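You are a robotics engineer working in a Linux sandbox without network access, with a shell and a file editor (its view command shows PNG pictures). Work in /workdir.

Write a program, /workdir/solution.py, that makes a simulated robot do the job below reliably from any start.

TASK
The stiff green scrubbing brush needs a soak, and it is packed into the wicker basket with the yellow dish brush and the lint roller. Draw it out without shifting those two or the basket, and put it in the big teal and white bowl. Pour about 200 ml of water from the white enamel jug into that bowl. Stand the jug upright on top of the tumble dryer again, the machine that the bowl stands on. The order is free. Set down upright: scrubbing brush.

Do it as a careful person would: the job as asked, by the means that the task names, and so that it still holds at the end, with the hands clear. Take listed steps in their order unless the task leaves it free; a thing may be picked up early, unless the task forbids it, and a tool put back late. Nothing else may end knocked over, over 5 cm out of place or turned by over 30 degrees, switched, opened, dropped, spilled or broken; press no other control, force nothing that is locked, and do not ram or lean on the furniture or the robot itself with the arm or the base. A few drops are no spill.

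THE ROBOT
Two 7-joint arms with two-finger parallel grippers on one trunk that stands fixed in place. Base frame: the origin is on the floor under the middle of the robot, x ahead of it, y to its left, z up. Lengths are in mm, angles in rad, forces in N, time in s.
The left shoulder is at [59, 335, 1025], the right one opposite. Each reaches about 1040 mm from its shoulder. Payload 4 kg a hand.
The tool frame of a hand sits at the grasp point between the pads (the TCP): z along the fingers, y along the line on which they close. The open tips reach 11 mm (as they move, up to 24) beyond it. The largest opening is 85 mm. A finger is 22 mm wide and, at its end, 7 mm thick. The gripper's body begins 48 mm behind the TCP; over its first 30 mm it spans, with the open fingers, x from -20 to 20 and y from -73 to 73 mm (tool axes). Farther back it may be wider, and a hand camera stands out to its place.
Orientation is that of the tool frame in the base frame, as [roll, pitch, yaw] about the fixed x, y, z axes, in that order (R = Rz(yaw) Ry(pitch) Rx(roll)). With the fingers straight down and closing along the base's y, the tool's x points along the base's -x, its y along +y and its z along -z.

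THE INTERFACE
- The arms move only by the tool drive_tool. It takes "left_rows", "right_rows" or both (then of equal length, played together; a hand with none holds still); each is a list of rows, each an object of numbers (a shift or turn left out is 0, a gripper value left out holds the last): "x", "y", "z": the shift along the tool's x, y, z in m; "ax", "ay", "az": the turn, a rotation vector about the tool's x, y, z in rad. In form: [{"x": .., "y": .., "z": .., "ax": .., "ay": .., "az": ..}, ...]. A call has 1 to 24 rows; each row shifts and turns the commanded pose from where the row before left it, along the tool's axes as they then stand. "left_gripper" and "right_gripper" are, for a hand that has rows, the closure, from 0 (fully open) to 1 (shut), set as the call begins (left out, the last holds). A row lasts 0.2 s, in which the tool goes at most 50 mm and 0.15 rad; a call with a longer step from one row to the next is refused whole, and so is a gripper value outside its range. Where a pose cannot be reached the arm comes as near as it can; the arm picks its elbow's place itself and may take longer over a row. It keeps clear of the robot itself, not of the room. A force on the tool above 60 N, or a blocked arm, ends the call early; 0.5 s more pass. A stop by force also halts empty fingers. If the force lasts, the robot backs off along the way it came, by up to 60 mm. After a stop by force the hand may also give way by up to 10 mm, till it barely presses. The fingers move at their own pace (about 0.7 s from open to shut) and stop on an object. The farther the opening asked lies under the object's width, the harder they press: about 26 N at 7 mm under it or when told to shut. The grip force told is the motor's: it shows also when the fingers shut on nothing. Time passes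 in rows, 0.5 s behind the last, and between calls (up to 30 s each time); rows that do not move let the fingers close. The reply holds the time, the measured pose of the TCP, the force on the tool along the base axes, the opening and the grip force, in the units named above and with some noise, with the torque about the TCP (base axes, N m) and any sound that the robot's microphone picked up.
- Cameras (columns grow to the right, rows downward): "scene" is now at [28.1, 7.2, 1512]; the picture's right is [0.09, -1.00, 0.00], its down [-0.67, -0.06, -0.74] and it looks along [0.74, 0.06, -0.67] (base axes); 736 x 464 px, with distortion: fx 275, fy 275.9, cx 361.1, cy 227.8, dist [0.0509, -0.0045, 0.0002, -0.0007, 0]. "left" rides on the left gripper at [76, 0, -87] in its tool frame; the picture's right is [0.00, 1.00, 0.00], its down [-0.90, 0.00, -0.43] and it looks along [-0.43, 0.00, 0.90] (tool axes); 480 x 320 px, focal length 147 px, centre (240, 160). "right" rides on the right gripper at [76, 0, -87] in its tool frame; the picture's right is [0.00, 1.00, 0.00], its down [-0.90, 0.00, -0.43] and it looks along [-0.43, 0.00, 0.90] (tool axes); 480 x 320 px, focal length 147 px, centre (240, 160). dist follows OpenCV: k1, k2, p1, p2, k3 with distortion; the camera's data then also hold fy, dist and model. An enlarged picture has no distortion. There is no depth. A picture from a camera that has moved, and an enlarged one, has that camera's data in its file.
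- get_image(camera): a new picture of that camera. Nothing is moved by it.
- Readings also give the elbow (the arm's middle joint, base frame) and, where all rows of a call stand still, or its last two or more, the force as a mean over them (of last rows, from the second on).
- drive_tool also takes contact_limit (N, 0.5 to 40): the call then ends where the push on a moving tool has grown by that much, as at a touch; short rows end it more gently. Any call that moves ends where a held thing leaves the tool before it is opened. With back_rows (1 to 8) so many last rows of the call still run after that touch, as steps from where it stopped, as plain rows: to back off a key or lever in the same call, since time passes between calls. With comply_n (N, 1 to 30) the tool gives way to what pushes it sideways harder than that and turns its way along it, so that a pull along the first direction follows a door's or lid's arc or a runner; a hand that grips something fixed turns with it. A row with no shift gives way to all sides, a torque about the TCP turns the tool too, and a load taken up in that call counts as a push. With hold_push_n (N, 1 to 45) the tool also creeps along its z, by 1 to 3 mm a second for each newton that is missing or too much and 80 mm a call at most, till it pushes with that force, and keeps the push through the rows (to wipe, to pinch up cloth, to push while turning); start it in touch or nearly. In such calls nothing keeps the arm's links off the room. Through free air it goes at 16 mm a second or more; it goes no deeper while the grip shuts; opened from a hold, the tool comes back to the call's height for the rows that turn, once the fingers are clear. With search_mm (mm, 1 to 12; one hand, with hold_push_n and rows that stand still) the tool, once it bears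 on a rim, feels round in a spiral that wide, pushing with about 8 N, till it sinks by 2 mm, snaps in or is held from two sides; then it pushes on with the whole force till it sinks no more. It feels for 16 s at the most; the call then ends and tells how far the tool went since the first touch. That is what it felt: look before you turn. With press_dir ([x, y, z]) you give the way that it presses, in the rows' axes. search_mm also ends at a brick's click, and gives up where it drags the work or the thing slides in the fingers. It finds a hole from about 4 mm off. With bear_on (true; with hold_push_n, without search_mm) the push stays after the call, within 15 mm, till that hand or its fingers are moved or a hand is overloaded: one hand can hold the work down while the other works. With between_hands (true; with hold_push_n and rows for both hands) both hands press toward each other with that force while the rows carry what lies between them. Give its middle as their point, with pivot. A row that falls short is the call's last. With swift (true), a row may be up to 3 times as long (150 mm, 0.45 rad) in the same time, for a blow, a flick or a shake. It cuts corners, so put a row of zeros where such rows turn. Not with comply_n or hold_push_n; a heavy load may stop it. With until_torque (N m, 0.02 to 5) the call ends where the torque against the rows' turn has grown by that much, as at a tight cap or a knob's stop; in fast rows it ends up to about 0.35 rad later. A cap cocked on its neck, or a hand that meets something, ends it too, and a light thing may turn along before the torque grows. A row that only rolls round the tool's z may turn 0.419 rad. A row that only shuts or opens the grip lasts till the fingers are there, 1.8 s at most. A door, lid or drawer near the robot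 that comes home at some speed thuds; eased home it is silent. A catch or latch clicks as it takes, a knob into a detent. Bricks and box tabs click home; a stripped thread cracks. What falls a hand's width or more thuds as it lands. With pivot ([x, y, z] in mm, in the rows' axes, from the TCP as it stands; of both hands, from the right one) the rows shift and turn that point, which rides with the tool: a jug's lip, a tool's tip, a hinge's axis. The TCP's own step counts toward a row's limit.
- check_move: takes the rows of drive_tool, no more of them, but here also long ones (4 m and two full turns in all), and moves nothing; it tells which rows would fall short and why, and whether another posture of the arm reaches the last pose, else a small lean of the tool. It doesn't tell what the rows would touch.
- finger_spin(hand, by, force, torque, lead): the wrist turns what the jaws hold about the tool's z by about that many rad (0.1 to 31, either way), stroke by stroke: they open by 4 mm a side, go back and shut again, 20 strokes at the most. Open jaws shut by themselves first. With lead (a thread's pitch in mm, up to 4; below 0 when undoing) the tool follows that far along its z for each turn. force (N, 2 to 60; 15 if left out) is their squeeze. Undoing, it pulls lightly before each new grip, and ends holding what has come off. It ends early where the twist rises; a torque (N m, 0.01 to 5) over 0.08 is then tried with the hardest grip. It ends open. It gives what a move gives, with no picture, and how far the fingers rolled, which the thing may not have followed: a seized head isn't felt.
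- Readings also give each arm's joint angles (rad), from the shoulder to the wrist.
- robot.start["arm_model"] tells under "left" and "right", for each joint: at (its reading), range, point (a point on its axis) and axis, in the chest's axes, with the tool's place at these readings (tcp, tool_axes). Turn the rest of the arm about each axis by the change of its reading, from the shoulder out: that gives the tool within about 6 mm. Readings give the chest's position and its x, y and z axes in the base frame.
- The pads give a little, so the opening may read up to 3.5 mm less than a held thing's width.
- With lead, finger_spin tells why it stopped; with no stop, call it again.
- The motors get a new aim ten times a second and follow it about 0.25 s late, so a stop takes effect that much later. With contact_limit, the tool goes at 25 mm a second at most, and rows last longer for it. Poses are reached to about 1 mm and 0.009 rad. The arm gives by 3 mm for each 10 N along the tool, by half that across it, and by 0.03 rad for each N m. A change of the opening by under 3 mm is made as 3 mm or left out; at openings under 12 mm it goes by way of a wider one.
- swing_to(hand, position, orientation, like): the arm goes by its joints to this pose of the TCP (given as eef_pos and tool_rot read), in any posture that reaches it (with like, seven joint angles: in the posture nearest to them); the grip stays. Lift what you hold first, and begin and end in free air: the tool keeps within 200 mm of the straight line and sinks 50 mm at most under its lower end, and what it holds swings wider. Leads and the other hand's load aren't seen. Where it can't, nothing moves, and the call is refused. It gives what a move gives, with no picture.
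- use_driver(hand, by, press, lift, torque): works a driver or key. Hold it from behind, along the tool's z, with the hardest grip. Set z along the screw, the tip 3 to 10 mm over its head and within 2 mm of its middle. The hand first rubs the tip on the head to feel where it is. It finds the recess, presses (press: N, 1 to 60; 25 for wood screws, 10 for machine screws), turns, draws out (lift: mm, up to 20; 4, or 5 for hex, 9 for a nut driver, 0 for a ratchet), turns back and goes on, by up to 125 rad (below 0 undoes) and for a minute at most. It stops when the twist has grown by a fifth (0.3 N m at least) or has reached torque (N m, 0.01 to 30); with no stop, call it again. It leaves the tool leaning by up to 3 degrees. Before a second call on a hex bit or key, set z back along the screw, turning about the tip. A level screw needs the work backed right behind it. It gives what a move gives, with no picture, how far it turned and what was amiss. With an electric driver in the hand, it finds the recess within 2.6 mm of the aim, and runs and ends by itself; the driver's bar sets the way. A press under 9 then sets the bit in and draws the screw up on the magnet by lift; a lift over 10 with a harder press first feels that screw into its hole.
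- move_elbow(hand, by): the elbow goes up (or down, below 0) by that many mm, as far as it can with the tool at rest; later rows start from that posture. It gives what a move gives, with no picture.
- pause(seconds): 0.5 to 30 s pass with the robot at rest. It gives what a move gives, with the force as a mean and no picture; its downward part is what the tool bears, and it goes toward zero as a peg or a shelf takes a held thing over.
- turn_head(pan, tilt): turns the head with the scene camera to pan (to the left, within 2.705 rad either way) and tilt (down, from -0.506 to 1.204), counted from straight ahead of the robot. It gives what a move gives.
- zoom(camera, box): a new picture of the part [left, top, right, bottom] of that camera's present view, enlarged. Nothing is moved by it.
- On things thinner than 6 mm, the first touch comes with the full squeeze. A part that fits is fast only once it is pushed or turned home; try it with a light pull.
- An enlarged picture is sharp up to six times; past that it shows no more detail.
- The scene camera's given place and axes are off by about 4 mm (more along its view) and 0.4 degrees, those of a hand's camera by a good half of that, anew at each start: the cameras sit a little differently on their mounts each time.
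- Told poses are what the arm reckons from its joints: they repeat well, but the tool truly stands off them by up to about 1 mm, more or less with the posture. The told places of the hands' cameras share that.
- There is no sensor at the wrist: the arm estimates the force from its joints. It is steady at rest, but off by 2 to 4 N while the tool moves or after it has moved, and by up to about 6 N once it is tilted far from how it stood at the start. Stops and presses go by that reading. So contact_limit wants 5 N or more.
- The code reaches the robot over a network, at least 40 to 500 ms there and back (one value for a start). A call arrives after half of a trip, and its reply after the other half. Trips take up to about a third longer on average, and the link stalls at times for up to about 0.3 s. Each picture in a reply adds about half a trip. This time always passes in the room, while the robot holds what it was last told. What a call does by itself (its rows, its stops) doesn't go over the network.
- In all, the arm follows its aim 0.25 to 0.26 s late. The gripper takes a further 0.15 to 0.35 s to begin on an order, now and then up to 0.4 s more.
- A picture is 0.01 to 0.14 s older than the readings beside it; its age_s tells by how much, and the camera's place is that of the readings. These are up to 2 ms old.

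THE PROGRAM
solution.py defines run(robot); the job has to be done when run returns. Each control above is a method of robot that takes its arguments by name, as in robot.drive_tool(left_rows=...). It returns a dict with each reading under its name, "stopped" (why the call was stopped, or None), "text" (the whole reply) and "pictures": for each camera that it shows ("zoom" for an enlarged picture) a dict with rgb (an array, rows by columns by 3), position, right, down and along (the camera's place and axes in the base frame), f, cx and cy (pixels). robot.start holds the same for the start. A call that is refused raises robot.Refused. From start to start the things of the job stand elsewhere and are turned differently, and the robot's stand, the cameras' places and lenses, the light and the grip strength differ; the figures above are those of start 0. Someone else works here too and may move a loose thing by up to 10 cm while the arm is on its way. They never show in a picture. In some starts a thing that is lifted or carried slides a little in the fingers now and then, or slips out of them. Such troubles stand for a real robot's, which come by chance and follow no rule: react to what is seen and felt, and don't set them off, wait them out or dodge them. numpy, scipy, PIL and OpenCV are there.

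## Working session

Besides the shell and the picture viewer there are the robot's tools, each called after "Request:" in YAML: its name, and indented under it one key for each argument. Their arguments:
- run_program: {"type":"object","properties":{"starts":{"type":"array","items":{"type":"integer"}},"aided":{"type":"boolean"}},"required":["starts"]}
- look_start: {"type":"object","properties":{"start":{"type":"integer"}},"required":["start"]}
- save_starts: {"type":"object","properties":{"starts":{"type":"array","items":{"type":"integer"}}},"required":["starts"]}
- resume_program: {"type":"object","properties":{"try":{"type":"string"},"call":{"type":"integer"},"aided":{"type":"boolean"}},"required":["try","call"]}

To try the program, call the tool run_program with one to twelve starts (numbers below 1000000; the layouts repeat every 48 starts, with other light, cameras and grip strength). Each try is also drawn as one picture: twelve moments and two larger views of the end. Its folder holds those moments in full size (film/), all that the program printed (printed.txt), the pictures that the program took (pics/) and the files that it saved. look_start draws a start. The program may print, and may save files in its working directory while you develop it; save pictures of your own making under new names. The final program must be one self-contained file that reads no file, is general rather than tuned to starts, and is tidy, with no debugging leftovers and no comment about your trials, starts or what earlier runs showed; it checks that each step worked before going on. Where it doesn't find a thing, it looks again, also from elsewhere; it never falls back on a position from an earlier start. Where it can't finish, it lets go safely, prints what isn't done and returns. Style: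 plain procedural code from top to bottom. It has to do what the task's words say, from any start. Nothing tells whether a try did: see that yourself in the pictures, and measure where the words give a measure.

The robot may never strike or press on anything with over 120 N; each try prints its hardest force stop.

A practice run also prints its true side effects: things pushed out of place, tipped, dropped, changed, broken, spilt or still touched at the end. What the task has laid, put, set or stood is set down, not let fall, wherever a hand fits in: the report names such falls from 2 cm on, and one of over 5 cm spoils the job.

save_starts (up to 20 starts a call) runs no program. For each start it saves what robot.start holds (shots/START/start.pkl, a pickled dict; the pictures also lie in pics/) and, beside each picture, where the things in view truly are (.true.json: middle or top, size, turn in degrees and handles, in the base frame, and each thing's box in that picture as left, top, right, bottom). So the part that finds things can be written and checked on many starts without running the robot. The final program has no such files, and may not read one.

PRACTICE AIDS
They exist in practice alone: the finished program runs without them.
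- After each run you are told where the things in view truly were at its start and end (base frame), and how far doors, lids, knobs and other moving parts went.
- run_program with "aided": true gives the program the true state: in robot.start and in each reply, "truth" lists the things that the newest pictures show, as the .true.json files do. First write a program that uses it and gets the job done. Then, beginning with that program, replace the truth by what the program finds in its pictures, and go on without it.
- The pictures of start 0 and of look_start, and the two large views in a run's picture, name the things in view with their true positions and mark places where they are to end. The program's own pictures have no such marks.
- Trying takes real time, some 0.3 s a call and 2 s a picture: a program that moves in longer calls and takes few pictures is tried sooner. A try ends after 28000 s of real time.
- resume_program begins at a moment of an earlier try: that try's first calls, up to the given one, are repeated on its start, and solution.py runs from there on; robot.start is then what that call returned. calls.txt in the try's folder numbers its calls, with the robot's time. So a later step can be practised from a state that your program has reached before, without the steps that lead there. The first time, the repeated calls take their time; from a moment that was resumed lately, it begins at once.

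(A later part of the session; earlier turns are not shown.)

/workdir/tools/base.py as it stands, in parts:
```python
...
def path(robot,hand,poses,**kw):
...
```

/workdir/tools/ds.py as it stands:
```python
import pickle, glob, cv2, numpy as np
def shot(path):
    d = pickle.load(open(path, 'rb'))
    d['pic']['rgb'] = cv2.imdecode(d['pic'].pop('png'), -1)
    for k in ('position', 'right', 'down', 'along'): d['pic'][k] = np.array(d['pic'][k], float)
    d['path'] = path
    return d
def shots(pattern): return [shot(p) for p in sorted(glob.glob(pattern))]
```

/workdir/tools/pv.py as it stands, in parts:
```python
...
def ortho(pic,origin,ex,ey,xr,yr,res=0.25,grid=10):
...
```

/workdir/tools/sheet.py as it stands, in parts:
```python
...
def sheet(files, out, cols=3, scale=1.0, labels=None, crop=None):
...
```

Request:
run_program:
  starts: [0,1,4,5,6,9,10,11,12,13,15,16]
  aided: true

```text
start 0: the program ran to its end; ended at 73 s after 40 calls; force stops 0; side effects: none; picture: runs/012_start0/film.png
truly, at the start (base frame, mm): scrubbing brush middle [797.0, 143.0, 900.0], turned 0.0 degrees; teal mixing bowl middle [617.0, -179.0, 898.0], turned -67.0 degrees; enamel watering jug middle [879.0, -235.0, 925.0], turned 66.0 degrees; tumble dryer top top [795.0, -20.0, 850.0], turned -90.0 degrees; dish brush middle [800.0, 203.0, 878.0], turned 0.0 degrees; lint roller middle [800.0, 79.0, 884.0], turned 0.0 degrees; washing machine program dial middle [516.0, 625.0, 776.0], turned to 0.0 degrees (shut 0.0, open 315.0); orange hand towel middle [719.0, 618.0, 853.0], its own corners [[565.0, 833.0, 853.0], [567.0, 429.0, 854.0], [860.0, 414.0, 859.0], [860.0, 817.0, 857.0]], 100% lying open
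truly, at the end (base frame, mm): scrubbing brush middle [797.0, 143.0, 900.0], turned 0.0 degrees; teal mixing bowl middle [617.0, -179.0, 898.0], turned -67.0 degrees; enamel watering jug middle [879.0, -235.0, 925.0], turned 66.0 degrees; tumble dryer top top [795.0, -20.0, 850.0], turned -90.0 degrees; dish brush middle [800.0, 203.0, 878.0], turned 0.0 degrees; lint roller middle [800.0, 79.0, 884.0], turned 0.0 degrees; tumble dryer program dial middle [496.0, -15.0, 776.0], turned to 0.0 degrees (shut 0.0, open 315.0); wicker basket middle [800.0, 143.0, 915.0], turned 0.0 degrees; tumble dryer water tank middle [578.0, 168.0, 768.0], slid to 0.0 (shut 0.0, open 200.0)
truly, parts that move: washing machine program dial turns from 0 (shut) to 315 (open) degrees: 0 at the start, 0 to 0 on the way, 0 at the end; washing machine start button slides from 0 (shut) to 2 (open) mm: -0 at the start, -0 to -0 on the way, -0 at the end; washing machine power button slides from 0 (shut) to 2 (open) mm: -0 at the start, -0 to -0 on the way, -0 at the end; tumble dryer start button slides from 0 (shut) to 2 (open) mm: -0 at the start, -0 to -0 on the way, -0 at the end; tumble dryer water tank slides from 0 (shut) to 200 (open) mm: 0 at the start, 0 to 0 on the way, 0 at the end; tumble dryer program dial turns from 0 (shut) to 315 (open) degrees: 0 at the start, 0 to 0 on the way, 0 at the end
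right 21.1 left 21.0

start 1: the program ran to its end; ended at 68 s after 40 calls; force stops 0; side effects: none; picture: runs/012_start1/film.png
truly, at the start (base frame, mm): scrubbing brush middle [731.0, 180.0, 900.0], turned 0.0 degrees; teal mixing bowl middle [649.0, -113.0, 898.0], turned -11.0 degrees; enamel watering jug middle [975.0, -121.0, 925.0], turned -60.0 degrees; dish brush middle [734.0, 240.0, 878.0], turned 0.0 degrees; lint roller middle [734.0, 116.0, 884.0], turned 0.0 degrees; tumble dryer start button middle [504.0, -175.0, 760.0], slid to -0.0 (shut 0.0, open 2.0); tumble dryer power button middle [504.0, -70.0, 760.0], slid to -0.0 (shut 0.0, open 2.0)
truly, at the end (base frame, mm): scrubbing brush middle [731.0, 180.0, 900.0], turned 0.0 degrees; teal mixing bowl middle [649.0, -113.0, 898.0], turned -11.0 degrees; enamel watering jug middle [975.0, -121.0, 925.0], turned -60.0 degrees; tumble dryer top top [795.0, 80.0, 850.0], turned -90.0 degrees; dish brush middle [734.0, 240.0, 878.0], turned 0.0 degrees; lint roller middle [734.0, 116.0, 884.0], turned 0.0 degrees; tumble dryer power button middle [504.0, -70.0, 760.0], slid to -0.0 (shut 0.0, open 2.0); wicker basket middle [734.0, 180.0, 915.0], turned 0.0 degrees; tumble dryer start button middle [504.0, -175.0, 760.0], slid to -0.0 (shut 0.0, open 2.0); tumble dryer program dial middle [496.0, 85.0, 776.0], turned to 0.0 degrees (shut 0.0, open 315.0); chest freezer lid middle [708.0, -680.0, 822.0], turned to -0.0 degrees (shut 0.0, open 80.0)
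truly, parts that move: tumble dryer start button slides from 0 (shut) to 2 (open) mm: -0 at the start, -0 to -0 on the way, -0 at the end; tumble dryer power button slides from 0 (shut) to 2 (open) mm: -0 at the start, -0 to -0 on the way, -0 at the end; chest freezer lid turns from 0 (shut) to 80 (open) degrees: -0 at the start, -0 to -0 on the way, -0 at the end; washing machine start button slides from 0 (shut) to 2 (open) mm: -0 at the start, -0 to -0 on the way, -0 at the end; washing machine power button slides from 0 (shut) to 2 (open) mm: -0 at the start, -0 to -0 on the way, -0 at the end; washing machine program dial turns from 0 (shut) to 315 (open) degrees: 0 at the start, 0 to 0 on the way, 0 at the end; tumble dryer water tank slides from 0 (shut) to 200 (open) mm: 0 at the start, 0 to 0 on the way, 0 at the end; tumble dryer program dial turns from 0 (shut) to 315 (open) degrees: 0 at the start, 0 to 0 on the way, 0 at the end
right 29.0 left 26.3

start 4: the program ran to its end; ended at 87 s after 40 calls; force stops 0; side effects: none; picture: runs/012_start4/film.png
truly, at the start (base frame, mm): scrubbing brush middle [721.0, 180.0, 900.0], turned 0.0 degrees; teal mixing bowl middle [594.0, -90.0, 898.0], turned -90.0 degrees; enamel watering jug middle [866.0, -114.0, 925.0], turned 61.0 degrees; tumble dryer top top [795.0, 80.0, 850.0], turned -90.0 degrees; dish brush middle [724.0, 240.0, 878.0], turned 0.0 degrees; lint roller middle [724.0, 116.0, 884.0], turned 0.0 degrees; tumble dryer start button middle [504.0, -175.0, 760.0], slid to -0.0 (shut 0.0, open 2.0)
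truly, at the end (base frame, mm): scrubbing brush middle [721.0, 180.0, 900.0], turned 0.0 degrees; teal mixing bowl middle [594.0, -90.0, 898.0], turned -90.0 degrees; enamel watering jug middle [866.0, -114.0, 925.0], turned 61.0 degrees; tumble dryer top top [795.0, 80.0, 850.0], turned -90.0 degrees; dish brush middle [724.0, 240.0, 878.0], turned 0.0 degrees; lint roller middle [724.0, 116.0, 884.0], turned 0.0 degrees; tumble dryer power button middle [504.0, -70.0, 760.0], slid to -0.0 (shut 0.0, open 2.0); tumble dryer program dial middle [496.0, 85.0, 776.0], turned to 0.0 degrees (shut 0.0, open 315.0); wicker basket middle [724.0, 180.0, 915.0], turned 0.0 degrees; tumble dryer start button middle [504.0, -175.0, 760.0], slid to -0.0 (shut 0.0, open 2.0); chest freezer lid middle [708.0, -680.0, 822.0], turned to -0.0 degrees (shut 0.0, open 80.0)
truly, parts that move: tumble dryer start button slides from 0 (shut) to 2 (open) mm: -0 at the start, -0 to -0 on the way, -0 at the end; chest freezer lid turns from 0 (shut) to 80 (open) degrees: -0 at the start, -0 to -0 on the way, -0 at the end; washing machine start button slides from 0 (shut) to 2 (open) mm: -0 at the start, -0 to -0 on the way, -0 at the end; washing machine program dial turns from 0 (shut) to 315 (open) degrees: 0 at the start, 0 to 0 on the way, 0 at the end; tumble dryer water tank slides from 0 (shut) to 200 (open) mm: 0 at the start, 0 to 0 on the way, 0 at the end; washing machine power button slides from 0 (shut) to 2 (open) mm: -0 at the start, -0 to -0 on the way, -0 at the end; tumble dryer program dial turns from 0 (shut) to 315 (open) degrees: 0 at the start, 0 to 0 on the way, 0 at the end; tumble dryer power button slides from 0 (shut) to 2 (open) mm: -0 at the start, -0 to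 -0 on the way, -0 at the end
right 27.5 left 28.8

start 5: the program ran to its end; ended at 67 s after 40 calls; force stops 0; side effects: none; picture: runs/012_start5/film.png
truly, at the start (base frame, mm): scrubbing brush middle [765.0, 180.0, 900.0], turned 0.0 degrees; teal mixing bowl middle [601.0, -73.0, 898.0], turned -88.0 degrees; enamel watering jug middle [837.0, -73.0, 925.0], turned 97.0 degrees; tumble dryer top top [795.0, 80.0, 850.0], turned -90.0 degrees; dish brush middle [768.0, 240.0, 878.0], turned 0.0 degrees; lint roller middle [768.0, 116.0, 884.0], turned 0.0 degrees; tumble dryer program dial middle [496.0, 85.0, 776.0], turned to 0.0 degrees (shut 0.0, open 315.0); tumble dryer water tank middle [578.0, 268.0, 768.0], slid to 0.0 (shut 0.0, open 200.0); wicker basket middle [768.0, 180.0, 915.0], turned 0.0 degrees
truly, at the end (base frame, mm): scrubbing brush middle [765.0, 180.0, 900.0], turned 0.0 degrees; teal mixing bowl middle [601.0, -73.0, 898.0], turned -88.0 degrees; enamel watering jug middle [837.0, -73.0, 925.0], turned 97.0 degrees; tumble dryer top top [795.0, 80.0, 850.0], turned -90.0 degrees; dish brush middle [768.0, 240.0, 878.0], turned 0.0 degrees; lint roller middle [768.0, 116.0, 884.0], turned 0.0 degrees; tumble dryer power button middle [504.0, -70.0, 760.0], slid to -0.0 (shut 0.0, open 2.0); tumble dryer program dial middle [496.0, 85.0, 776.0], turned to 0.0 degrees (shut 0.0, open 315.0); tumble dryer start button middle [504.0, -175.0, 760.0], slid to -0.0 (shut 0.0, open 2.0); wicker basket middle [768.0, 180.0, 915.0], turned 0.0 degrees; chest freezer lid middle [708.0, -680.0, 822.0], turned to -0.0 degrees (shut 0.0, open 80.0); tumble dryer water tank middle [578.0, 268.0, 768.0],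 slid to 0.0 (shut 0.0, open 200.0)
truly, parts that move: tumble dryer program dial turns from 0 (shut) to 315 (open) degrees: 0 at the start, 0 to 0 on the way, 0 at the end; tumble dryer water tank slides from 0 (shut) to 200 (open) mm: 0 at the start, 0 to 0 on the way, 0 at the end; chest freezer lid turns from 0 (shut) to 80 (open) degrees: -0 at the start, -0 to -0 on the way, -0 at the end; washing machine start button slides from 0 (shut) to 2 (open) mm: -0 at the start, -0 to -0 on the way, -0 at the end; washing machine power button slides from 0 (shut) to 2 (open) mm: -0 at the start, -0 to -0 on the way, -0 at the end; washing machine program dial turns from 0 (shut) to 315 (open) degrees: 0 at the start, 0 to 0 on the way, 0 at the end; tumble dryer power button slides from 0 (shut) to 2 (open) mm: -0 at the start, -0 to -0 on the way, -0 at the end; tumble dryer start button slides from 0 (shut) to 2 (open) mm: -0 at the start, -0 to -0 on the way, -0 at the end
right 34.7 left 24.9

start 6: the program ran to its end; ended at 69 s after 40 calls; force stops 0; side effects: none; picture: runs/012_start6/film.png
truly, at the start (base frame, mm): scrubbing brush middle [697.0, 235.0, 900.0], turned 0.0 degrees; teal mixing bowl middle [536.0, -160.0, 898.0], turned -27.0 degrees; enamel watering jug middle [915.0, -82.0, 925.0], turned 30.0 degrees; tumble dryer top top [695.0, 30.0, 850.0], turned -90.0 degrees; dish brush middle [700.0, 295.0, 878.0], turned 0.0 degrees; lint roller middle [700.0, 171.0, 884.0], turned 0.0 degrees; washing machine program dial middle [416.0, 675.0, 776.0], turned to 0.0 degrees (shut 0.0, open 315.0); orange hand towel middle [619.0, 668.0, 853.0], its own corners [[465.0, 883.0, 853.0], [467.0, 479.0, 854.0], [760.0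, 464.0, 859.0], [760.0, 867.0, 857.0]], 100% lying open; tumble dryer start button middle [404.0, -225.0, 760.0], slid to -0.0 (shut 0.0, open 2.0); tumble dryer power button middle [404.0, -120.0, 760.0], slid to -0.0 (shut 0.0, open 2.0)
truly, at the end (base frame, mm): scrubbing brush middle [697.0, 235.0, 900.0], turned 0.0 degrees; teal mixing bowl middle [536.0, -160.0, 898.0], turned -27.0 degrees; enamel watering jug middle [915.0, -82.0, 925.0], turned 30.0 degrees; tumble dryer top top [695.0, 30.0, 850.0], turned -90.0 degrees; dish brush middle [700.0, 295.0, 878.0], turned 0.0 degrees; lint roller middle [700.0, 171.0, 884.0], turned 0.0 degrees; tumble dryer power button middle [404.0, -120.0, 760.0], slid to -0.0 (shut 0.0, open 2.0); tumble dryer start button middle [404.0, -225.0, 760.0], slid to -0.0 (shut 0.0, open 2.0); tumble dryer program dial middle [396.0, 35.0, 776.0], turned to 0.0 degrees (shut 0.0, open 315.0); chest freezer lid middle [608.0, -730.0, 822.0], turned to -0.0 degrees (shut 0.0, open 80.0); wicker basket middle [700.0, 235.0, 915.0], turned 0.0 degrees
truly, parts that move: washing machine program dial turns from 0 (shut) to 315 (open) degrees: 0 at the start, 0 to 0 on the way, 0 at the end; tumble dryer start button slides from 0 (shut) to 2 (open) mm: -0 at the start, -0 to -0 on the way, -0 at the end; tumble dryer power button slides from 0 (shut) to 2 (open) mm: -0 at the start, -0 to -0 on the way, -0 at the end; chest freezer lid turns from 0 (shut) to 80 (open) degrees: -0 at the start, -0 to -0 on the way, -0 at the end; tumble dryer water tank slides from 0 (shut) to 200 (open) mm: 0 at the start, 0 to 0 on the way, 0 at the end; washing machine power button slides from 0 (shut) to 2 (open) mm: -0 at the start, -0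 to -0 on the way, -0 at the end; washing machine start button slides from 0 (shut) to 2 (open) mm: -0 at the start, -0 to -0 on the way, -0 at the end; tumble dryer program dial turns from 0 (shut) to 315 (open) degrees: 0 at the start, 0 to 0 on the way, 0 at the end
right 31.9 left 31.0

start 9: the program ran to its end; ended at 85 s after 40 calls; force stops 0; side effects: none; picture: runs/012_start9/film.png
truly, at the start (base frame, mm): scrubbing brush middle [747.0, 213.0, 900.0], turned 0.0 degrees; teal mixing bowl middle [564.0, -150.0, 898.0], turned 101.0 degrees; enamel watering jug middle [808.0, -163.0, 925.0], turned -90.0 degrees; tumble dryer top top [745.0, 30.0, 850.0], turned -90.0 degrees; dish brush middle [750.0, 273.0, 878.0], turned 0.0 degrees; lint roller middle [750.0, 149.0, 884.0], turned 0.0 degrees; washing machine power button middle [474.0, 520.0, 760.0], slid to -0.0 (shut 0.0, open 2.0); washing machine program dial middle [466.0, 675.0, 776.0], turned to 0.0 degrees (shut 0.0, open 315.0); washing machine start button middle [474.0, 415.0, 760.0], slid to -0.0 (shut 0.0, open 2.0)
truly, at the end (base frame, mm): scrubbing brush middle [747.0, 213.0, 900.0], turned 0.0 degrees; teal mixing bowl middle [564.0, -150.0, 898.0], turned 101.0 degrees; enamel watering jug middle [808.0, -163.0, 925.0], turned -90.0 degrees; tumble dryer top top [745.0, 30.0, 850.0], turned -90.0 degrees; dish brush middle [750.0, 273.0, 878.0], turned 0.0 degrees; lint roller middle [750.0, 149.0, 884.0], turned 0.0 degrees; tumble dryer power button middle [454.0, -120.0, 760.0], slid to -0.0 (shut 0.0, open 2.0); tumble dryer program dial middle [446.0, 35.0, 776.0], turned to 0.0 degrees (shut 0.0, open 315.0); tumble dryer start button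 middle [454.0, -225.0, 760.0], slid to -0.0 (shut 0.0, open 2.0); wicker basket middle [750.0, 213.0, 915.0], turned 0.0 degrees; chest freezer lid middle [658.0, -730.0, 822.0], turned to -0.0 degrees (shut 0.0, open 80.0)
truly, parts that move: washing machine power button slides from 0 (shut) to 2 (open) mm: -0 at the start, -0 to -0 on the way, -0 at the end; washing machine program dial turns from 0 (shut) to 315 (open) degrees: 0 at the start, 0 to 0 on the way, 0 at the end; washing machine start button slides from 0 (shut) to 2 (open) mm: -0 at the start, -0 to -0 on the way, -0 at the end; chest freezer lid turns from 0 (shut) to 80 (open) degrees: -0 at the start, -0 to -0 on the way, -0 at the end; tumble dryer start button slides from 0 (shut) to 2 (open) mm: -0 at the start, -0 to -0 on the way, -0 at the end; tumble dryer water tank slides from 0 (shut) to 200 (open) mm: 0 at the start, 0 to 0 on the way, 0 at the end; tumble dryer program dial turns from 0 (shut) to 315 (open) degrees: 0 at the start, 0 to 0 on the way, 0 at the end; tumble dryer power button slides from 0 (shut) to 2 (open) mm: -0 at the start, -0 to -0 on the way, -0 at the end
right 30.3 left 23.3

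start 10: the program ran to its end; ended at 71 s after 40 calls; force stops 0; side effects: none; picture: runs/012_start10/film.png
truly, at the start (base frame, mm): scrubbing brush middle [747.0, 220.0, 900.0], turned 0.0 degrees; teal mixing bowl middle [630.0, -116.0, 898.0], turned -106.0 degrees; enamel watering jug middle [871.0, -33.0, 925.0], turned -136.0 degrees; tumble dryer top top [745.0, 80.0, 850.0], turned -90.0 degrees; dish brush middle [750.0, 280.0, 878.0], turned 0.0 degrees; lint roller middle [750.0, 156.0, 884.0], turned 0.0 degrees; tumble dryer start button middle [454.0, -175.0, 760.0], slid to -0.0 (shut 0.0, open 2.0); tumble dryer power button middle [454.0, -70.0, 760.0], slid to -0.0 (shut 0.0, open 2.0); tumble dryer program dial middle [446.0, 85.0, 776.0], turned to 0.0 degrees (shut 0.0, open 315.0)
truly, at the end (base frame, mm): scrubbing brush middle [747.0, 220.0, 900.0], turned 0.0 degrees; teal mixing bowl middle [630.0, -116.0, 898.0], turned -106.0 degrees; enamel watering jug middle [871.0, -33.0, 925.0], turned -136.0 degrees; tumble dryer top top [745.0, 80.0, 850.0], turned -90.0 degrees; dish brush middle [750.0, 280.0, 878.0], turned 0.0 degrees; lint roller middle [750.0, 156.0, 884.0], turned 0.0 degrees; tumble dryer power button middle [454.0, -70.0, 760.0], slid to -0.0 (shut 0.0, open 2.0); tumble dryer start button middle [454.0, -175.0, 760.0], slid to -0.0 (shut 0.0, open 2.0); tumble dryer program dial middle [446.0, 85.0, 776.0], turned to 0.0 degrees (shut 0.0, open 315.0); wicker basket middle [750.0, 220.0, 915.0], turned 0.0 degrees; chest freezer lid middle [658.0, -680.0, 822.0], turned to -0.0 degrees (shut 0.0, open 80.0); clothes peg middle [886.0, -105.0, 1387.0], turned 0.0 degrees; clothes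 peg middle [886.0, -24.0, 1387.0], turned 0.0 degrees
truly, parts that move: tumble dryer start button slides from 0 (shut) to 2 (open) mm: -0 at the start, -0 to -0 on the way, -0 at the end; tumble dryer power button slides from 0 (shut) to 2 (open) mm: -0 at the start, -0 to -0 on the way, -0 at the end; tumble dryer program dial turns from 0 (shut) to 315 (open) degrees: 0 at the start, 0 to 0 on the way, 0 at the end; chest freezer lid turns from 0 (shut) to 80 (open) degrees: -0 at the start, -0 to -0 on the way, -0 at the end; washing machine start button slides from 0 (shut) to 2 (open) mm: -0 at the start, -0 to -0 on the way, -0 at the end; washing machine power button slides from 0 (shut) to 2 (open) mm: -0 at the start, -0 to -0 on the way, -0 at the end; tumble dryer water tank slides from 0 (shut) to 200 (open) mm: 0 at the start, 0 to 0 on the way, 0 at the end; washing machine program dial turns from 0 (shut) to 315 (open) degrees: 0 at the start, 0 to 0 on the way, 0 at the end
right 32.1 left 31.9

start 11: the program ran to its end; ended at 82 s after 40 calls; force stops 0; side effects: none; picture: runs/012_start11/film.png
truly, at the start (base frame, mm): scrubbing brush middle [697.0, 276.0, 900.0], turned 0.0 degrees; teal mixing bowl middle [615.0, -65.0, 898.0], turned -80.0 degrees; enamel watering jug middle [881.0, -28.0, 925.0], turned 67.0 degrees; tumble dryer top top [695.0, 80.0, 850.0], turned -90.0 degrees; dish brush middle [700.0, 336.0, 878.0], turned 0.0 degrees; lint roller middle [700.0, 212.0, 884.0], turned 0.0 degrees; tumble dryer power button middle [404.0, -70.0, 760.0], slid to -0.0 (shut 0.0, open 2.0); tumble dryer start button middle [404.0, -175.0, 760.0], slid to -0.0 (shut 0.0, open 2.0)
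truly, at the end (base frame, mm): scrubbing brush middle [697.0, 276.0, 900.0], turned 0.0 degrees; teal mixing bowl middle [615.0, -65.0, 898.0], turned -80.0 degrees; enamel watering jug middle [881.0, -28.0, 925.0], turned 67.0 degrees; tumble dryer top top [695.0, 80.0, 850.0], turned -90.0 degrees; dish brush middle [700.0, 336.0, 878.0], turned 0.0 degrees; lint roller middle [700.0, 212.0, 884.0], turned 0.0 degrees; tumble dryer power button middle [404.0, -70.0, 760.0], slid to -0.0 (shut 0.0, open 2.0); tumble dryer program dial middle [396.0, 85.0, 776.0], turned to 0.0 degrees (shut 0.0, open 315.0); wicker basket middle [700.0, 276.0, 915.0], turned 0.0 degrees; tumble dryer start button middle [404.0, -175.0, 760.0], slid to -0.0 (shut 0.0, open 2.0); chest freezer lid middle [608.0, -680.0, 822.0], turned to -0.0 degrees (shut 0.0, open 80.0); clothes peg middle [836.0, -24.0, 1387.0], turned 0.0 degrees; clothes peg middle [836.0, -105.0, 1387.0], turned 0.0 degrees; clothes peg middle [836.0, 58.0, 1387.0], turned 0.0 degrees; green wash cloth middle [702.0, -702.0, 853.0], its own corners [[554.0, -551.0, 853.0], [549.0, -832.0, 855.0], [835.0, -845.0, 853.0], [839.0, -563.0, 856.0]], 100% lying open; tumble dryer cord middle [957.0, 154.0, 1018.0]
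truly, parts that move: tumble dryer power button slides from 0 (shut) to 2 (open) mm: -0 at the start, -0 to -0 on the way, -0 at the end; tumble dryer start button slides from 0 (shut) to 2 (open) mm: -0 at the start, -0 to -0 on the way, -0 at the end; chest freezer lid turns from 0 (shut) to 80 (open) degrees: -0 at the start, -0 to -0 on the way, -0 at the end; washing machine start button slides from 0 (shut) to 2 (open) mm: -0 at the start, -0 to -0 on the way, -0 at the end; washing machine power button slides from 0 (shut) to 2 (open) mm: -0 at the start, -0 to -0 on the way, -0 at the end; tumble dryer water tank slides from 0 (shut) to 200 (open) mm: 0 at the start, 0 to 0 on the way, 0 at the end; washing machine program dial turns from 0 (shut) to 315 (open) degrees: 0 at the start, 0 to 0 on the way, 0 at the end; tumble dryer program dial turns from 0 (shut) to 315 (open) degrees: 0 at the start, 0 to 0 on the way, 0 at the end
right 17.2 left 19.1

start 12: the program ran to its end; ended at 73 s after 40 calls; force stops 0; side effects: none; picture: runs/012_start12/film.png
truly, at the start (base frame, mm): scrubbing brush middle [697.0, 204.0, 900.0], turned 0.0 degrees; teal mixing bowl middle [566.0, -178.0, 898.0], turned 78.0 degrees; enamel watering jug middle [885.0, -170.0, 925.0], turned 86.0 degrees; tumble dryer top top [695.0, 30.0, 850.0], turned -90.0 degrees; dish brush middle [700.0, 264.0, 878.0], turned 0.0 degrees; lint roller middle [700.0, 140.0, 884.0], turned 0.0 degrees; washing machine power button middle [424.0, 520.0, 760.0], slid to -0.0 (shut 0.0, open 2.0)
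truly, at the end (base frame, mm): scrubbing brush middle [697.0, 204.0, 900.0], turned 0.0 degrees; teal mixing bowl middle [566.0, -178.0, 898.0], turned 78.0 degrees; enamel watering jug middle [885.0, -170.0, 925.0], turned 86.0 degrees; tumble dryer top top [695.0, 30.0, 850.0], turned -90.0 degrees; dish brush middle [700.0, 264.0, 878.0], turned 0.0 degrees; lint roller middle [700.0, 140.0, 884.0], turned 0.0 degrees; tumble dryer power button middle [404.0, -120.0, 760.0], slid to -0.0 (shut 0.0, open 2.0); tumble dryer start button middle [404.0, -225.0, 760.0], slid to -0.0 (shut 0.0, open 2.0); tumble dryer program dial middle [396.0, 35.0, 776.0], turned to 0.0 degrees (shut 0.0, open 315.0); chest freezer lid middle [608.0, -730.0, 822.0], turned to -0.0 degrees (shut 0.0, open 80.0); wicker basket middle [700.0, 204.0, 915.0], turned 0.0 degrees; clothes peg middle [836.0, -155.0, 1387.0], turned 0.0 degrees; clothes peg middle [836.0, -74.0, 1387.0], turned 0.0 degrees
truly, parts that move: washing machine power button slides from 0 (shut) to 2 (open) mm: -0 at the start, -0 to -0 on the way, -0 at the end; chest freezer lid turns from 0 (shut) to 80 (open) degrees: -0 at the start, -0 to -0 on the way, -0 at the end; washing machine start button slides from 0 (shut) to 2 (open) mm: -0 at the start, -0 to -0 on the way, -0 at the end; washing machine program dial turns from 0 (shut) to 315 (open) degrees: 0 at the start, 0 to 0 on the way, 0 at the end; tumble dryer water tank slides from 0 (shut) to 200 (open) mm: 0 at the start, 0 to 0 on the way, 0 at the end; tumble dryer program dial turns from 0 (shut) to 315 (open) degrees: 0 at the start, 0 to 0 on the way, 0 at the end; tumble dryer power button slides from 0 (shut) to 2 (open) mm: -0 at the start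, -0 to -0 on the way, -0 at the end; tumble dryer start button slides from 0 (shut) to 2 (open) mm: -0 at the start, -0 to -0 on the way, -0 at the end
right 34.4 left 33.5

start 13: the program ran to its end; ended at 69 s after 40 calls; force stops 0; side effects: none; picture: runs/012_start13/film.png
truly, at the start (base frame, mm): scrubbing brush middle [747.0, 136.0, 900.0], turned 0.0 degrees; teal mixing bowl middle [571.0, -188.0, 898.0], turned 73.0 degrees; enamel watering jug middle [961.0, -123.0, 925.0], turned 91.0 degrees; tumble dryer top top [745.0, -20.0, 850.0], turned -90.0 degrees; dish brush middle [750.0, 196.0, 878.0], turned 0.0 degrees; lint roller middle [750.0, 72.0, 884.0], turned 0.0 degrees; tumble dryer start button middle [454.0, -275.0, 760.0], slid to -0.0 (shut 0.0, open 2.0); tumble dryer power button middle [454.0, -170.0, 760.0], slid to -0.0 (shut 0.0, open 2.0); washing machine program dial middle [466.0, 625.0, 776.0], turned to 0.0 degrees (shut 0.0, open 315.0); washing machine power button middle [474.0, 470.0, 760.0], slid to -0.0 (shut 0.0, open 2.0); tumble dryer program dial middle [446.0, -15.0, 776.0], turned to 0.0 degrees (shut 0.0, open 315.0); washing machine start button middle [474.0, 365.0, 760.0], slid to -0.0 (shut 0.0, open 2.0); orange hand towel middle [669.0, 618.0, 853.0], its own corners [[515.0, 833.0, 853.0], [517.0, 429.0, 854.0], [810.0, 414.0, 859.0], [809.0, 817.0, 857.0]], 100% lying open
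truly, at the end (base frame, mm): scrubbing brush middle [747.0, 136.0, 900.0], turned 0.0 degrees; teal mixing bowl middle [571.0, -188.0, 898.0], turned 73.0 degrees; enamel watering jug middle [961.0, -123.0, 925.0], turned 91.0 degrees; tumble dryer top top [745.0, -20.0, 850.0], turned -90.0 degrees; dish brush middle [750.0, 196.0, 878.0], turned 0.0 degrees; lint roller middle [750.0, 72.0, 884.0], turned 0.0 degrees; tumble dryer power button middle [454.0, -170.0, 760.0], slid to -0.0 (shut 0.0, open 2.0); tumble dryer program dial middle [446.0, -15.0, 776.0], turned to 0.0 degrees (shut 0.0, open 315.0); tumble dryer start button middle [454.0, -275.0, 760.0], slid to -0.0 (shut 0.0, open 2.0); wicker basket middle [750.0, 136.0, 915.0], turned 0.0 degrees; tumble dryer water tank middle [528.0, 168.0, 768.0], slid to 0.0 (shut 0.0, open 200.0)
truly, parts that move: tumble dryer start button slides from 0 (shut) to 2 (open) mm: -0 at the start, -0 to -0 on the way, -0 at the end; tumble dryer power button slides from 0 (shut) to 2 (open) mm: -0 at the start, -0 to -0 on the way, -0 at the end; washing machine program dial turns from 0 (shut) to 315 (open) degrees: 0 at the start, 0 to 0 on the way, 0 at the end; washing machine power button slides from 0 (shut) to 2 (open) mm: -0 at the start, -0 to -0 on the way, -0 at the end; tumble dryer program dial turns from 0 (shut) to 315 (open) degrees: 0 at the start, 0 to 0 on the way, 0 at the end; washing machine start button slides from 0 (shut) to 2 (open) mm: -0 at the start, -0 to -0 on the way, -0 at the end; tumble dryer water tank slides from 0 (shut) to 200 (open) mm: 0 at the start, 0 to 0 on the way, 0 at the end
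right 24.9 left 24.8

start 15: the program ran to its end; ended at 74 s after 40 calls; force stops 0; side effects: none; picture: runs/012_start15/film.png
truly, at the start (base frame, mm): scrubbing brush middle [797.0, 121.0, 900.0], turned 0.0 degrees; teal mixing bowl middle [657.0, -160.0, 898.0], turned 158.0 degrees; enamel watering jug middle [912.0, -182.0, 925.0], turned -151.0 degrees; tumble dryer top top [795.0, -20.0, 850.0], turned -90.0 degrees; dish brush middle [800.0, 181.0, 878.0], turned 0.0 degrees; lint roller middle [800.0, 57.0, 884.0], turned 0.0 degrees; tumble dryer program dial middle [496.0, -15.0, 776.0], turned to 0.0 degrees (shut 0.0, open 315.0)
truly, at the end (base frame, mm): scrubbing brush middle [797.0, 121.0, 900.0], turned 0.0 degrees; teal mixing bowl middle [657.0, -160.0, 898.0], turned 158.0 degrees; enamel watering jug middle [912.0, -182.0, 925.0], turned -151.0 degrees; tumble dryer top top [795.0, -20.0, 850.0], turned -90.0 degrees; dish brush middle [800.0, 181.0, 878.0], turned 0.0 degrees; lint roller middle [800.0, 57.0, 884.0], turned 0.0 degrees; tumble dryer power button middle [504.0, -170.0, 760.0], slid to -0.0 (shut 0.0, open 2.0); tumble dryer program dial middle [496.0, -15.0, 776.0], turned to 0.0 degrees (shut 0.0, open 315.0); wicker basket middle [800.0, 121.0, 915.0], turned 0.0 degrees; tumble dryer water tank middle [578.0, 168.0, 768.0], slid to 0.0 (shut 0.0, open 200.0); clothes peg middle [936.0, -124.0, 1387.0], turned 0.0 degrees
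truly, parts that move: tumble dryer program dial turns from 0 (shut) to 315 (open) degrees: 0 at the start, 0 to 0 on the way, 0 at the end; washing machine program dial turns from 0 (shut) to 315 (open) degrees: 0 at the start, 0 to 0 on the way, 0 at the end; washing machine start button slides from 0 (shut) to 2 (open) mm: -0 at the start, -0 to -0 on the way, -0 at the end; washing machine power button slides from 0 (shut) to 2 (open) mm: -0 at the start, -0 to -0 on the way, -0 at the end; tumble dryer start button slides from 0 (shut) to 2 (open) mm: -0 at the start, -0 to -0 on the way, -0 at the end; tumble dryer water tank slides from 0 (shut) to 200 (open) mm: 0 at the start, 0 to 0 on the way, 0 at the end; tumble dryer power button slides from 0 (shut) to 2 (open) mm: -0 at the start, -0 to -0 on the way, -0 at the end
right 20.9 left 22.1

start 16: the program ran to its end; ended at 68 s after 40 calls; force stops 0; side effects: none; picture: runs/012_start16/film.png
truly, at the start (base frame, mm): scrubbing brush middle [747.0, 237.0, 900.0], turned 0.0 degrees; teal mixing bowl middle [577.0, -115.0, 898.0], turned 64.0 degrees; enamel watering jug middle [861.0, -156.0, 925.0], turned -10.0 degrees; tumble dryer top top [745.0, 80.0, 850.0], turned -90.0 degrees; dish brush middle [750.0, 297.0, 878.0], turned 0.0 degrees; lint roller middle [750.0, 173.0, 884.0], turned 0.0 degrees; tumble dryer start button middle [454.0, -175.0, 760.0], slid to -0.0 (shut 0.0, open 2.0); tumble dryer power button middle [454.0, -70.0, 760.0], slid to -0.0 (shut 0.0, open 2.0); washing machine power button middle [474.0, 570.0, 760.0], slid to -0.0 (shut 0.0, open 2.0)
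truly, at the end (base frame, mm): scrubbing brush middle [695.0, 247.0, 900.0], turned 2.0 degrees; teal mixing bowl middle [577.0, -115.0, 898.0], turned 64.0 degrees; enamel watering jug middle [861.0, -156.0, 925.0], turned -10.0 degrees; tumble dryer top top [745.0, 80.0, 850.0], turned -90.0 degrees; dish brush middle [750.0, 297.0, 878.0], turned 0.0 degrees; lint roller middle [750.0, 173.0, 884.0], turned 0.0 degrees; tumble dryer power button middle [454.0, -70.0, 760.0], slid to -0.0 (shut 0.0, open 2.0); tumble dryer start button middle [454.0, -175.0, 760.0], slid to -0.0 (shut 0.0, open 2.0); tumble dryer program dial middle [446.0, 85.0, 776.0], turned to 0.0 degrees (shut 0.0, open 315.0); chest freezer lid middle [658.0, -680.0, 822.0], turned to -0.0 degrees (shut 0.0, open 80.0); wicker basket middle [750.0, 237.0, 915.0], turned 0.0 degrees
truly, parts that move: tumble dryer start button slides from 0 (shut) to 2 (open) mm: -0 at the start, -0 to -0 on the way, -0 at the end; tumble dryer power button slides from 0 (shut) to 2 (open) mm: -0 at the start, -0 to -0 on the way, -0 at the end; washing machine power button slides from 0 (shut) to 2 (open) mm: -0 at the start, -0 to -0 on the way, -0 at the end; chest freezer lid turns from 0 (shut) to 80 (open) degrees: -0 at the start, -0 to -0 on the way, -0 at the end; washing machine start button slides from 0 (shut) to 2 (open) mm: -0 at the start, -0 to -0 on the way, -0 at the end; tumble dryer water tank slides from 0 (shut) to 200 (open) mm: 0 at the start, 0 to 0 on the way, 0 at the end; washing machine program dial turns from 0 (shut) to 315 (open) degrees: 0 at the start, 0 to 0 on the way, 0 at the end; tumble dryer program dial turns from 0 (shut) to 315 (open) degrees: 0 at the start, 0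 to 0 on the way, 0 at the end
right 18.0 left 13.2
```

```bash
cd /workdir && python3 - <<'EOF'
import sys; sys.path.insert(0,'tools')
from ds import *; from sheet import sheet
S=[shots(f'runs/012_start{st}/shot_*jugtop.pkl')[0] for st in (0,1,4,5,6,9,10,11,12,13,15,16)]
sheet([s['pic']['rgb'] for s in S],'view/a.png',4,1.0,[s['path'][-30:] for s in S])
EOF
```

```text
(no output)
```

View /workdir/view/a.png

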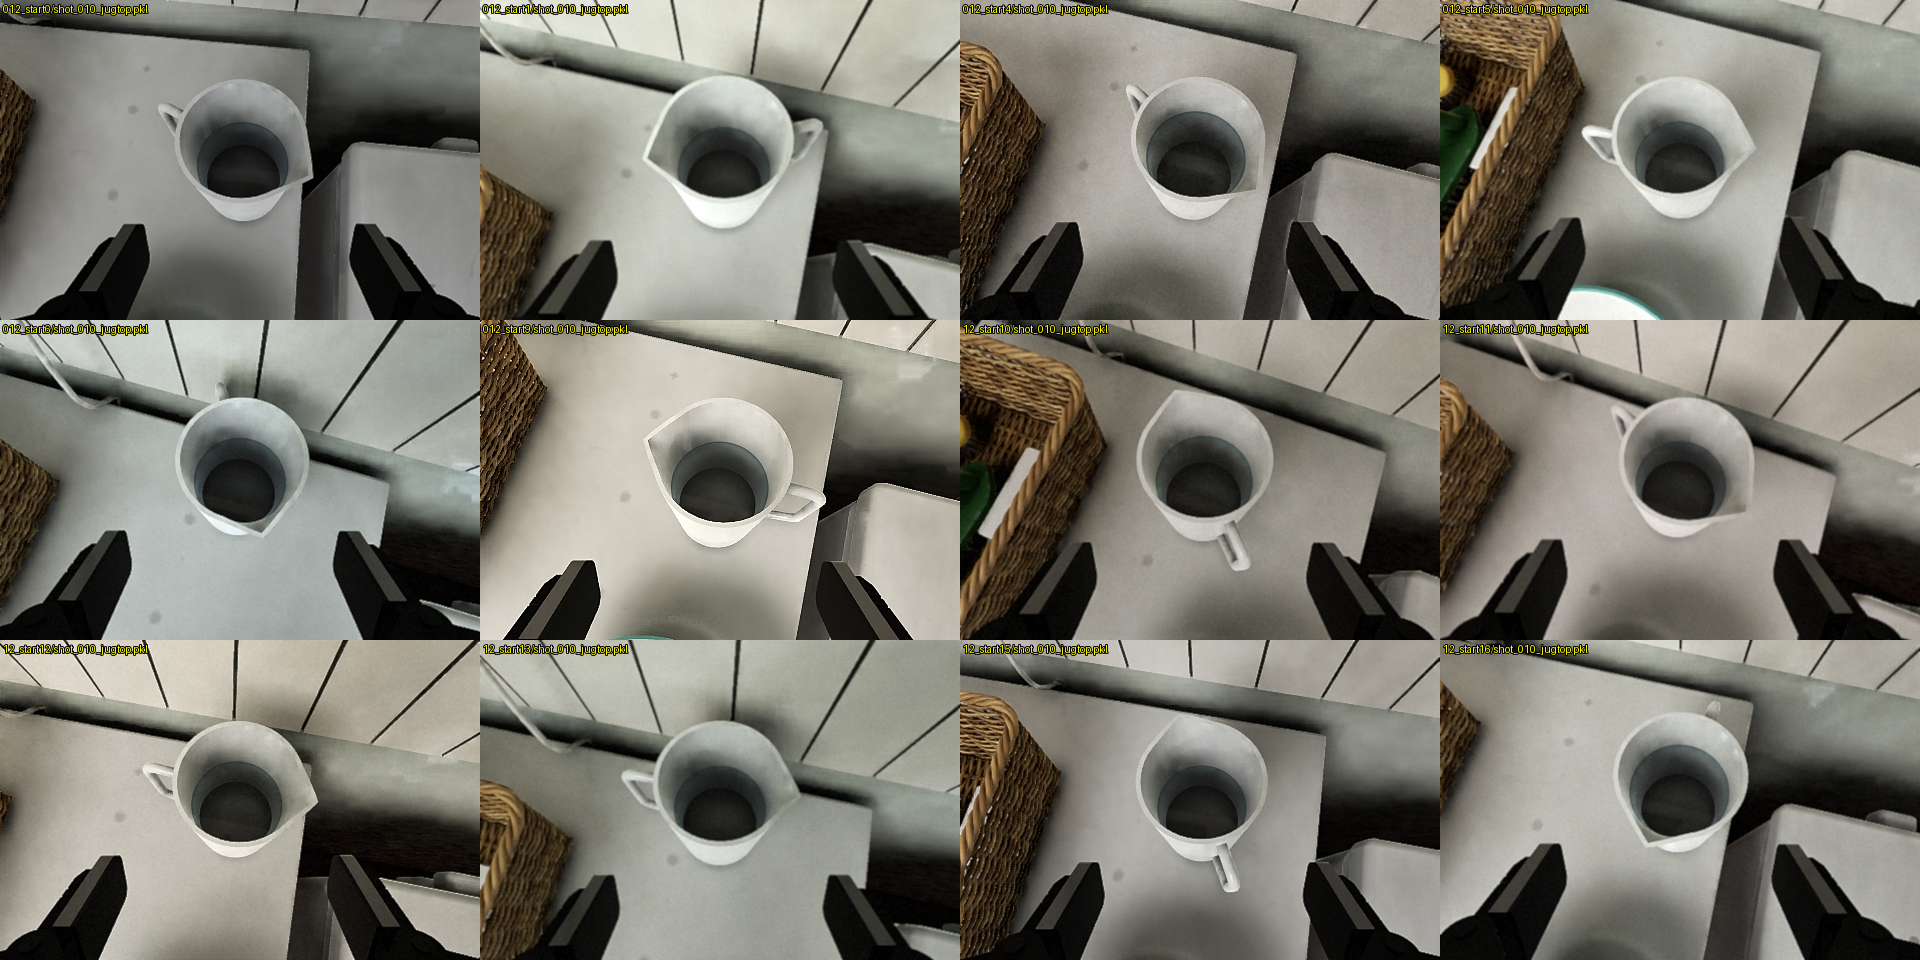

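```bash
cd /workdir && python3 - <<'EOF'
import sys; sys.path.insert(0,'tools')
from ds import *; from sheet import sheet
from pv import *
import numpy as np
def jugpose(s):
    t=s['truth']['enamel watering jug']; a=np.radians(t['yaw']); e=np.array([np.cos(a),np.sin(a),0])
    return np.array([*t['centre'][:2],850.])-14*e, e
S=[shots(f'runs/012_start{st}/shot_*jugtop.pkl')[-1] for st in (0,9,10,12)]
ims=[]
for s in S:
    o,e=jugpose(s); ims.append(ortho(s['pic'],o+[0,0,150],e,np.cross([0,0,1],e),(-70,100),(-60,60),0.35,10))
for s in [shots('runs/008_start8/shot_*pregrip.pkl')[0],shots('runs/008_start2/shot_*pregrip.pkl')[0],shots('runs/008_start3/shot_*scenejug.pkl')[0],shots('runs/012_start12/shot_*scenejug.pkl')[0]]:
    o,e=jugpose(s); ims.append(ortho(s['pic'],o,e,np.array([0,0,1.]),(-70,100),(20,160),0.35,10))
sheet(ims,'view/a.png',4,1.0)
EOF
```

```text
(no output)
```

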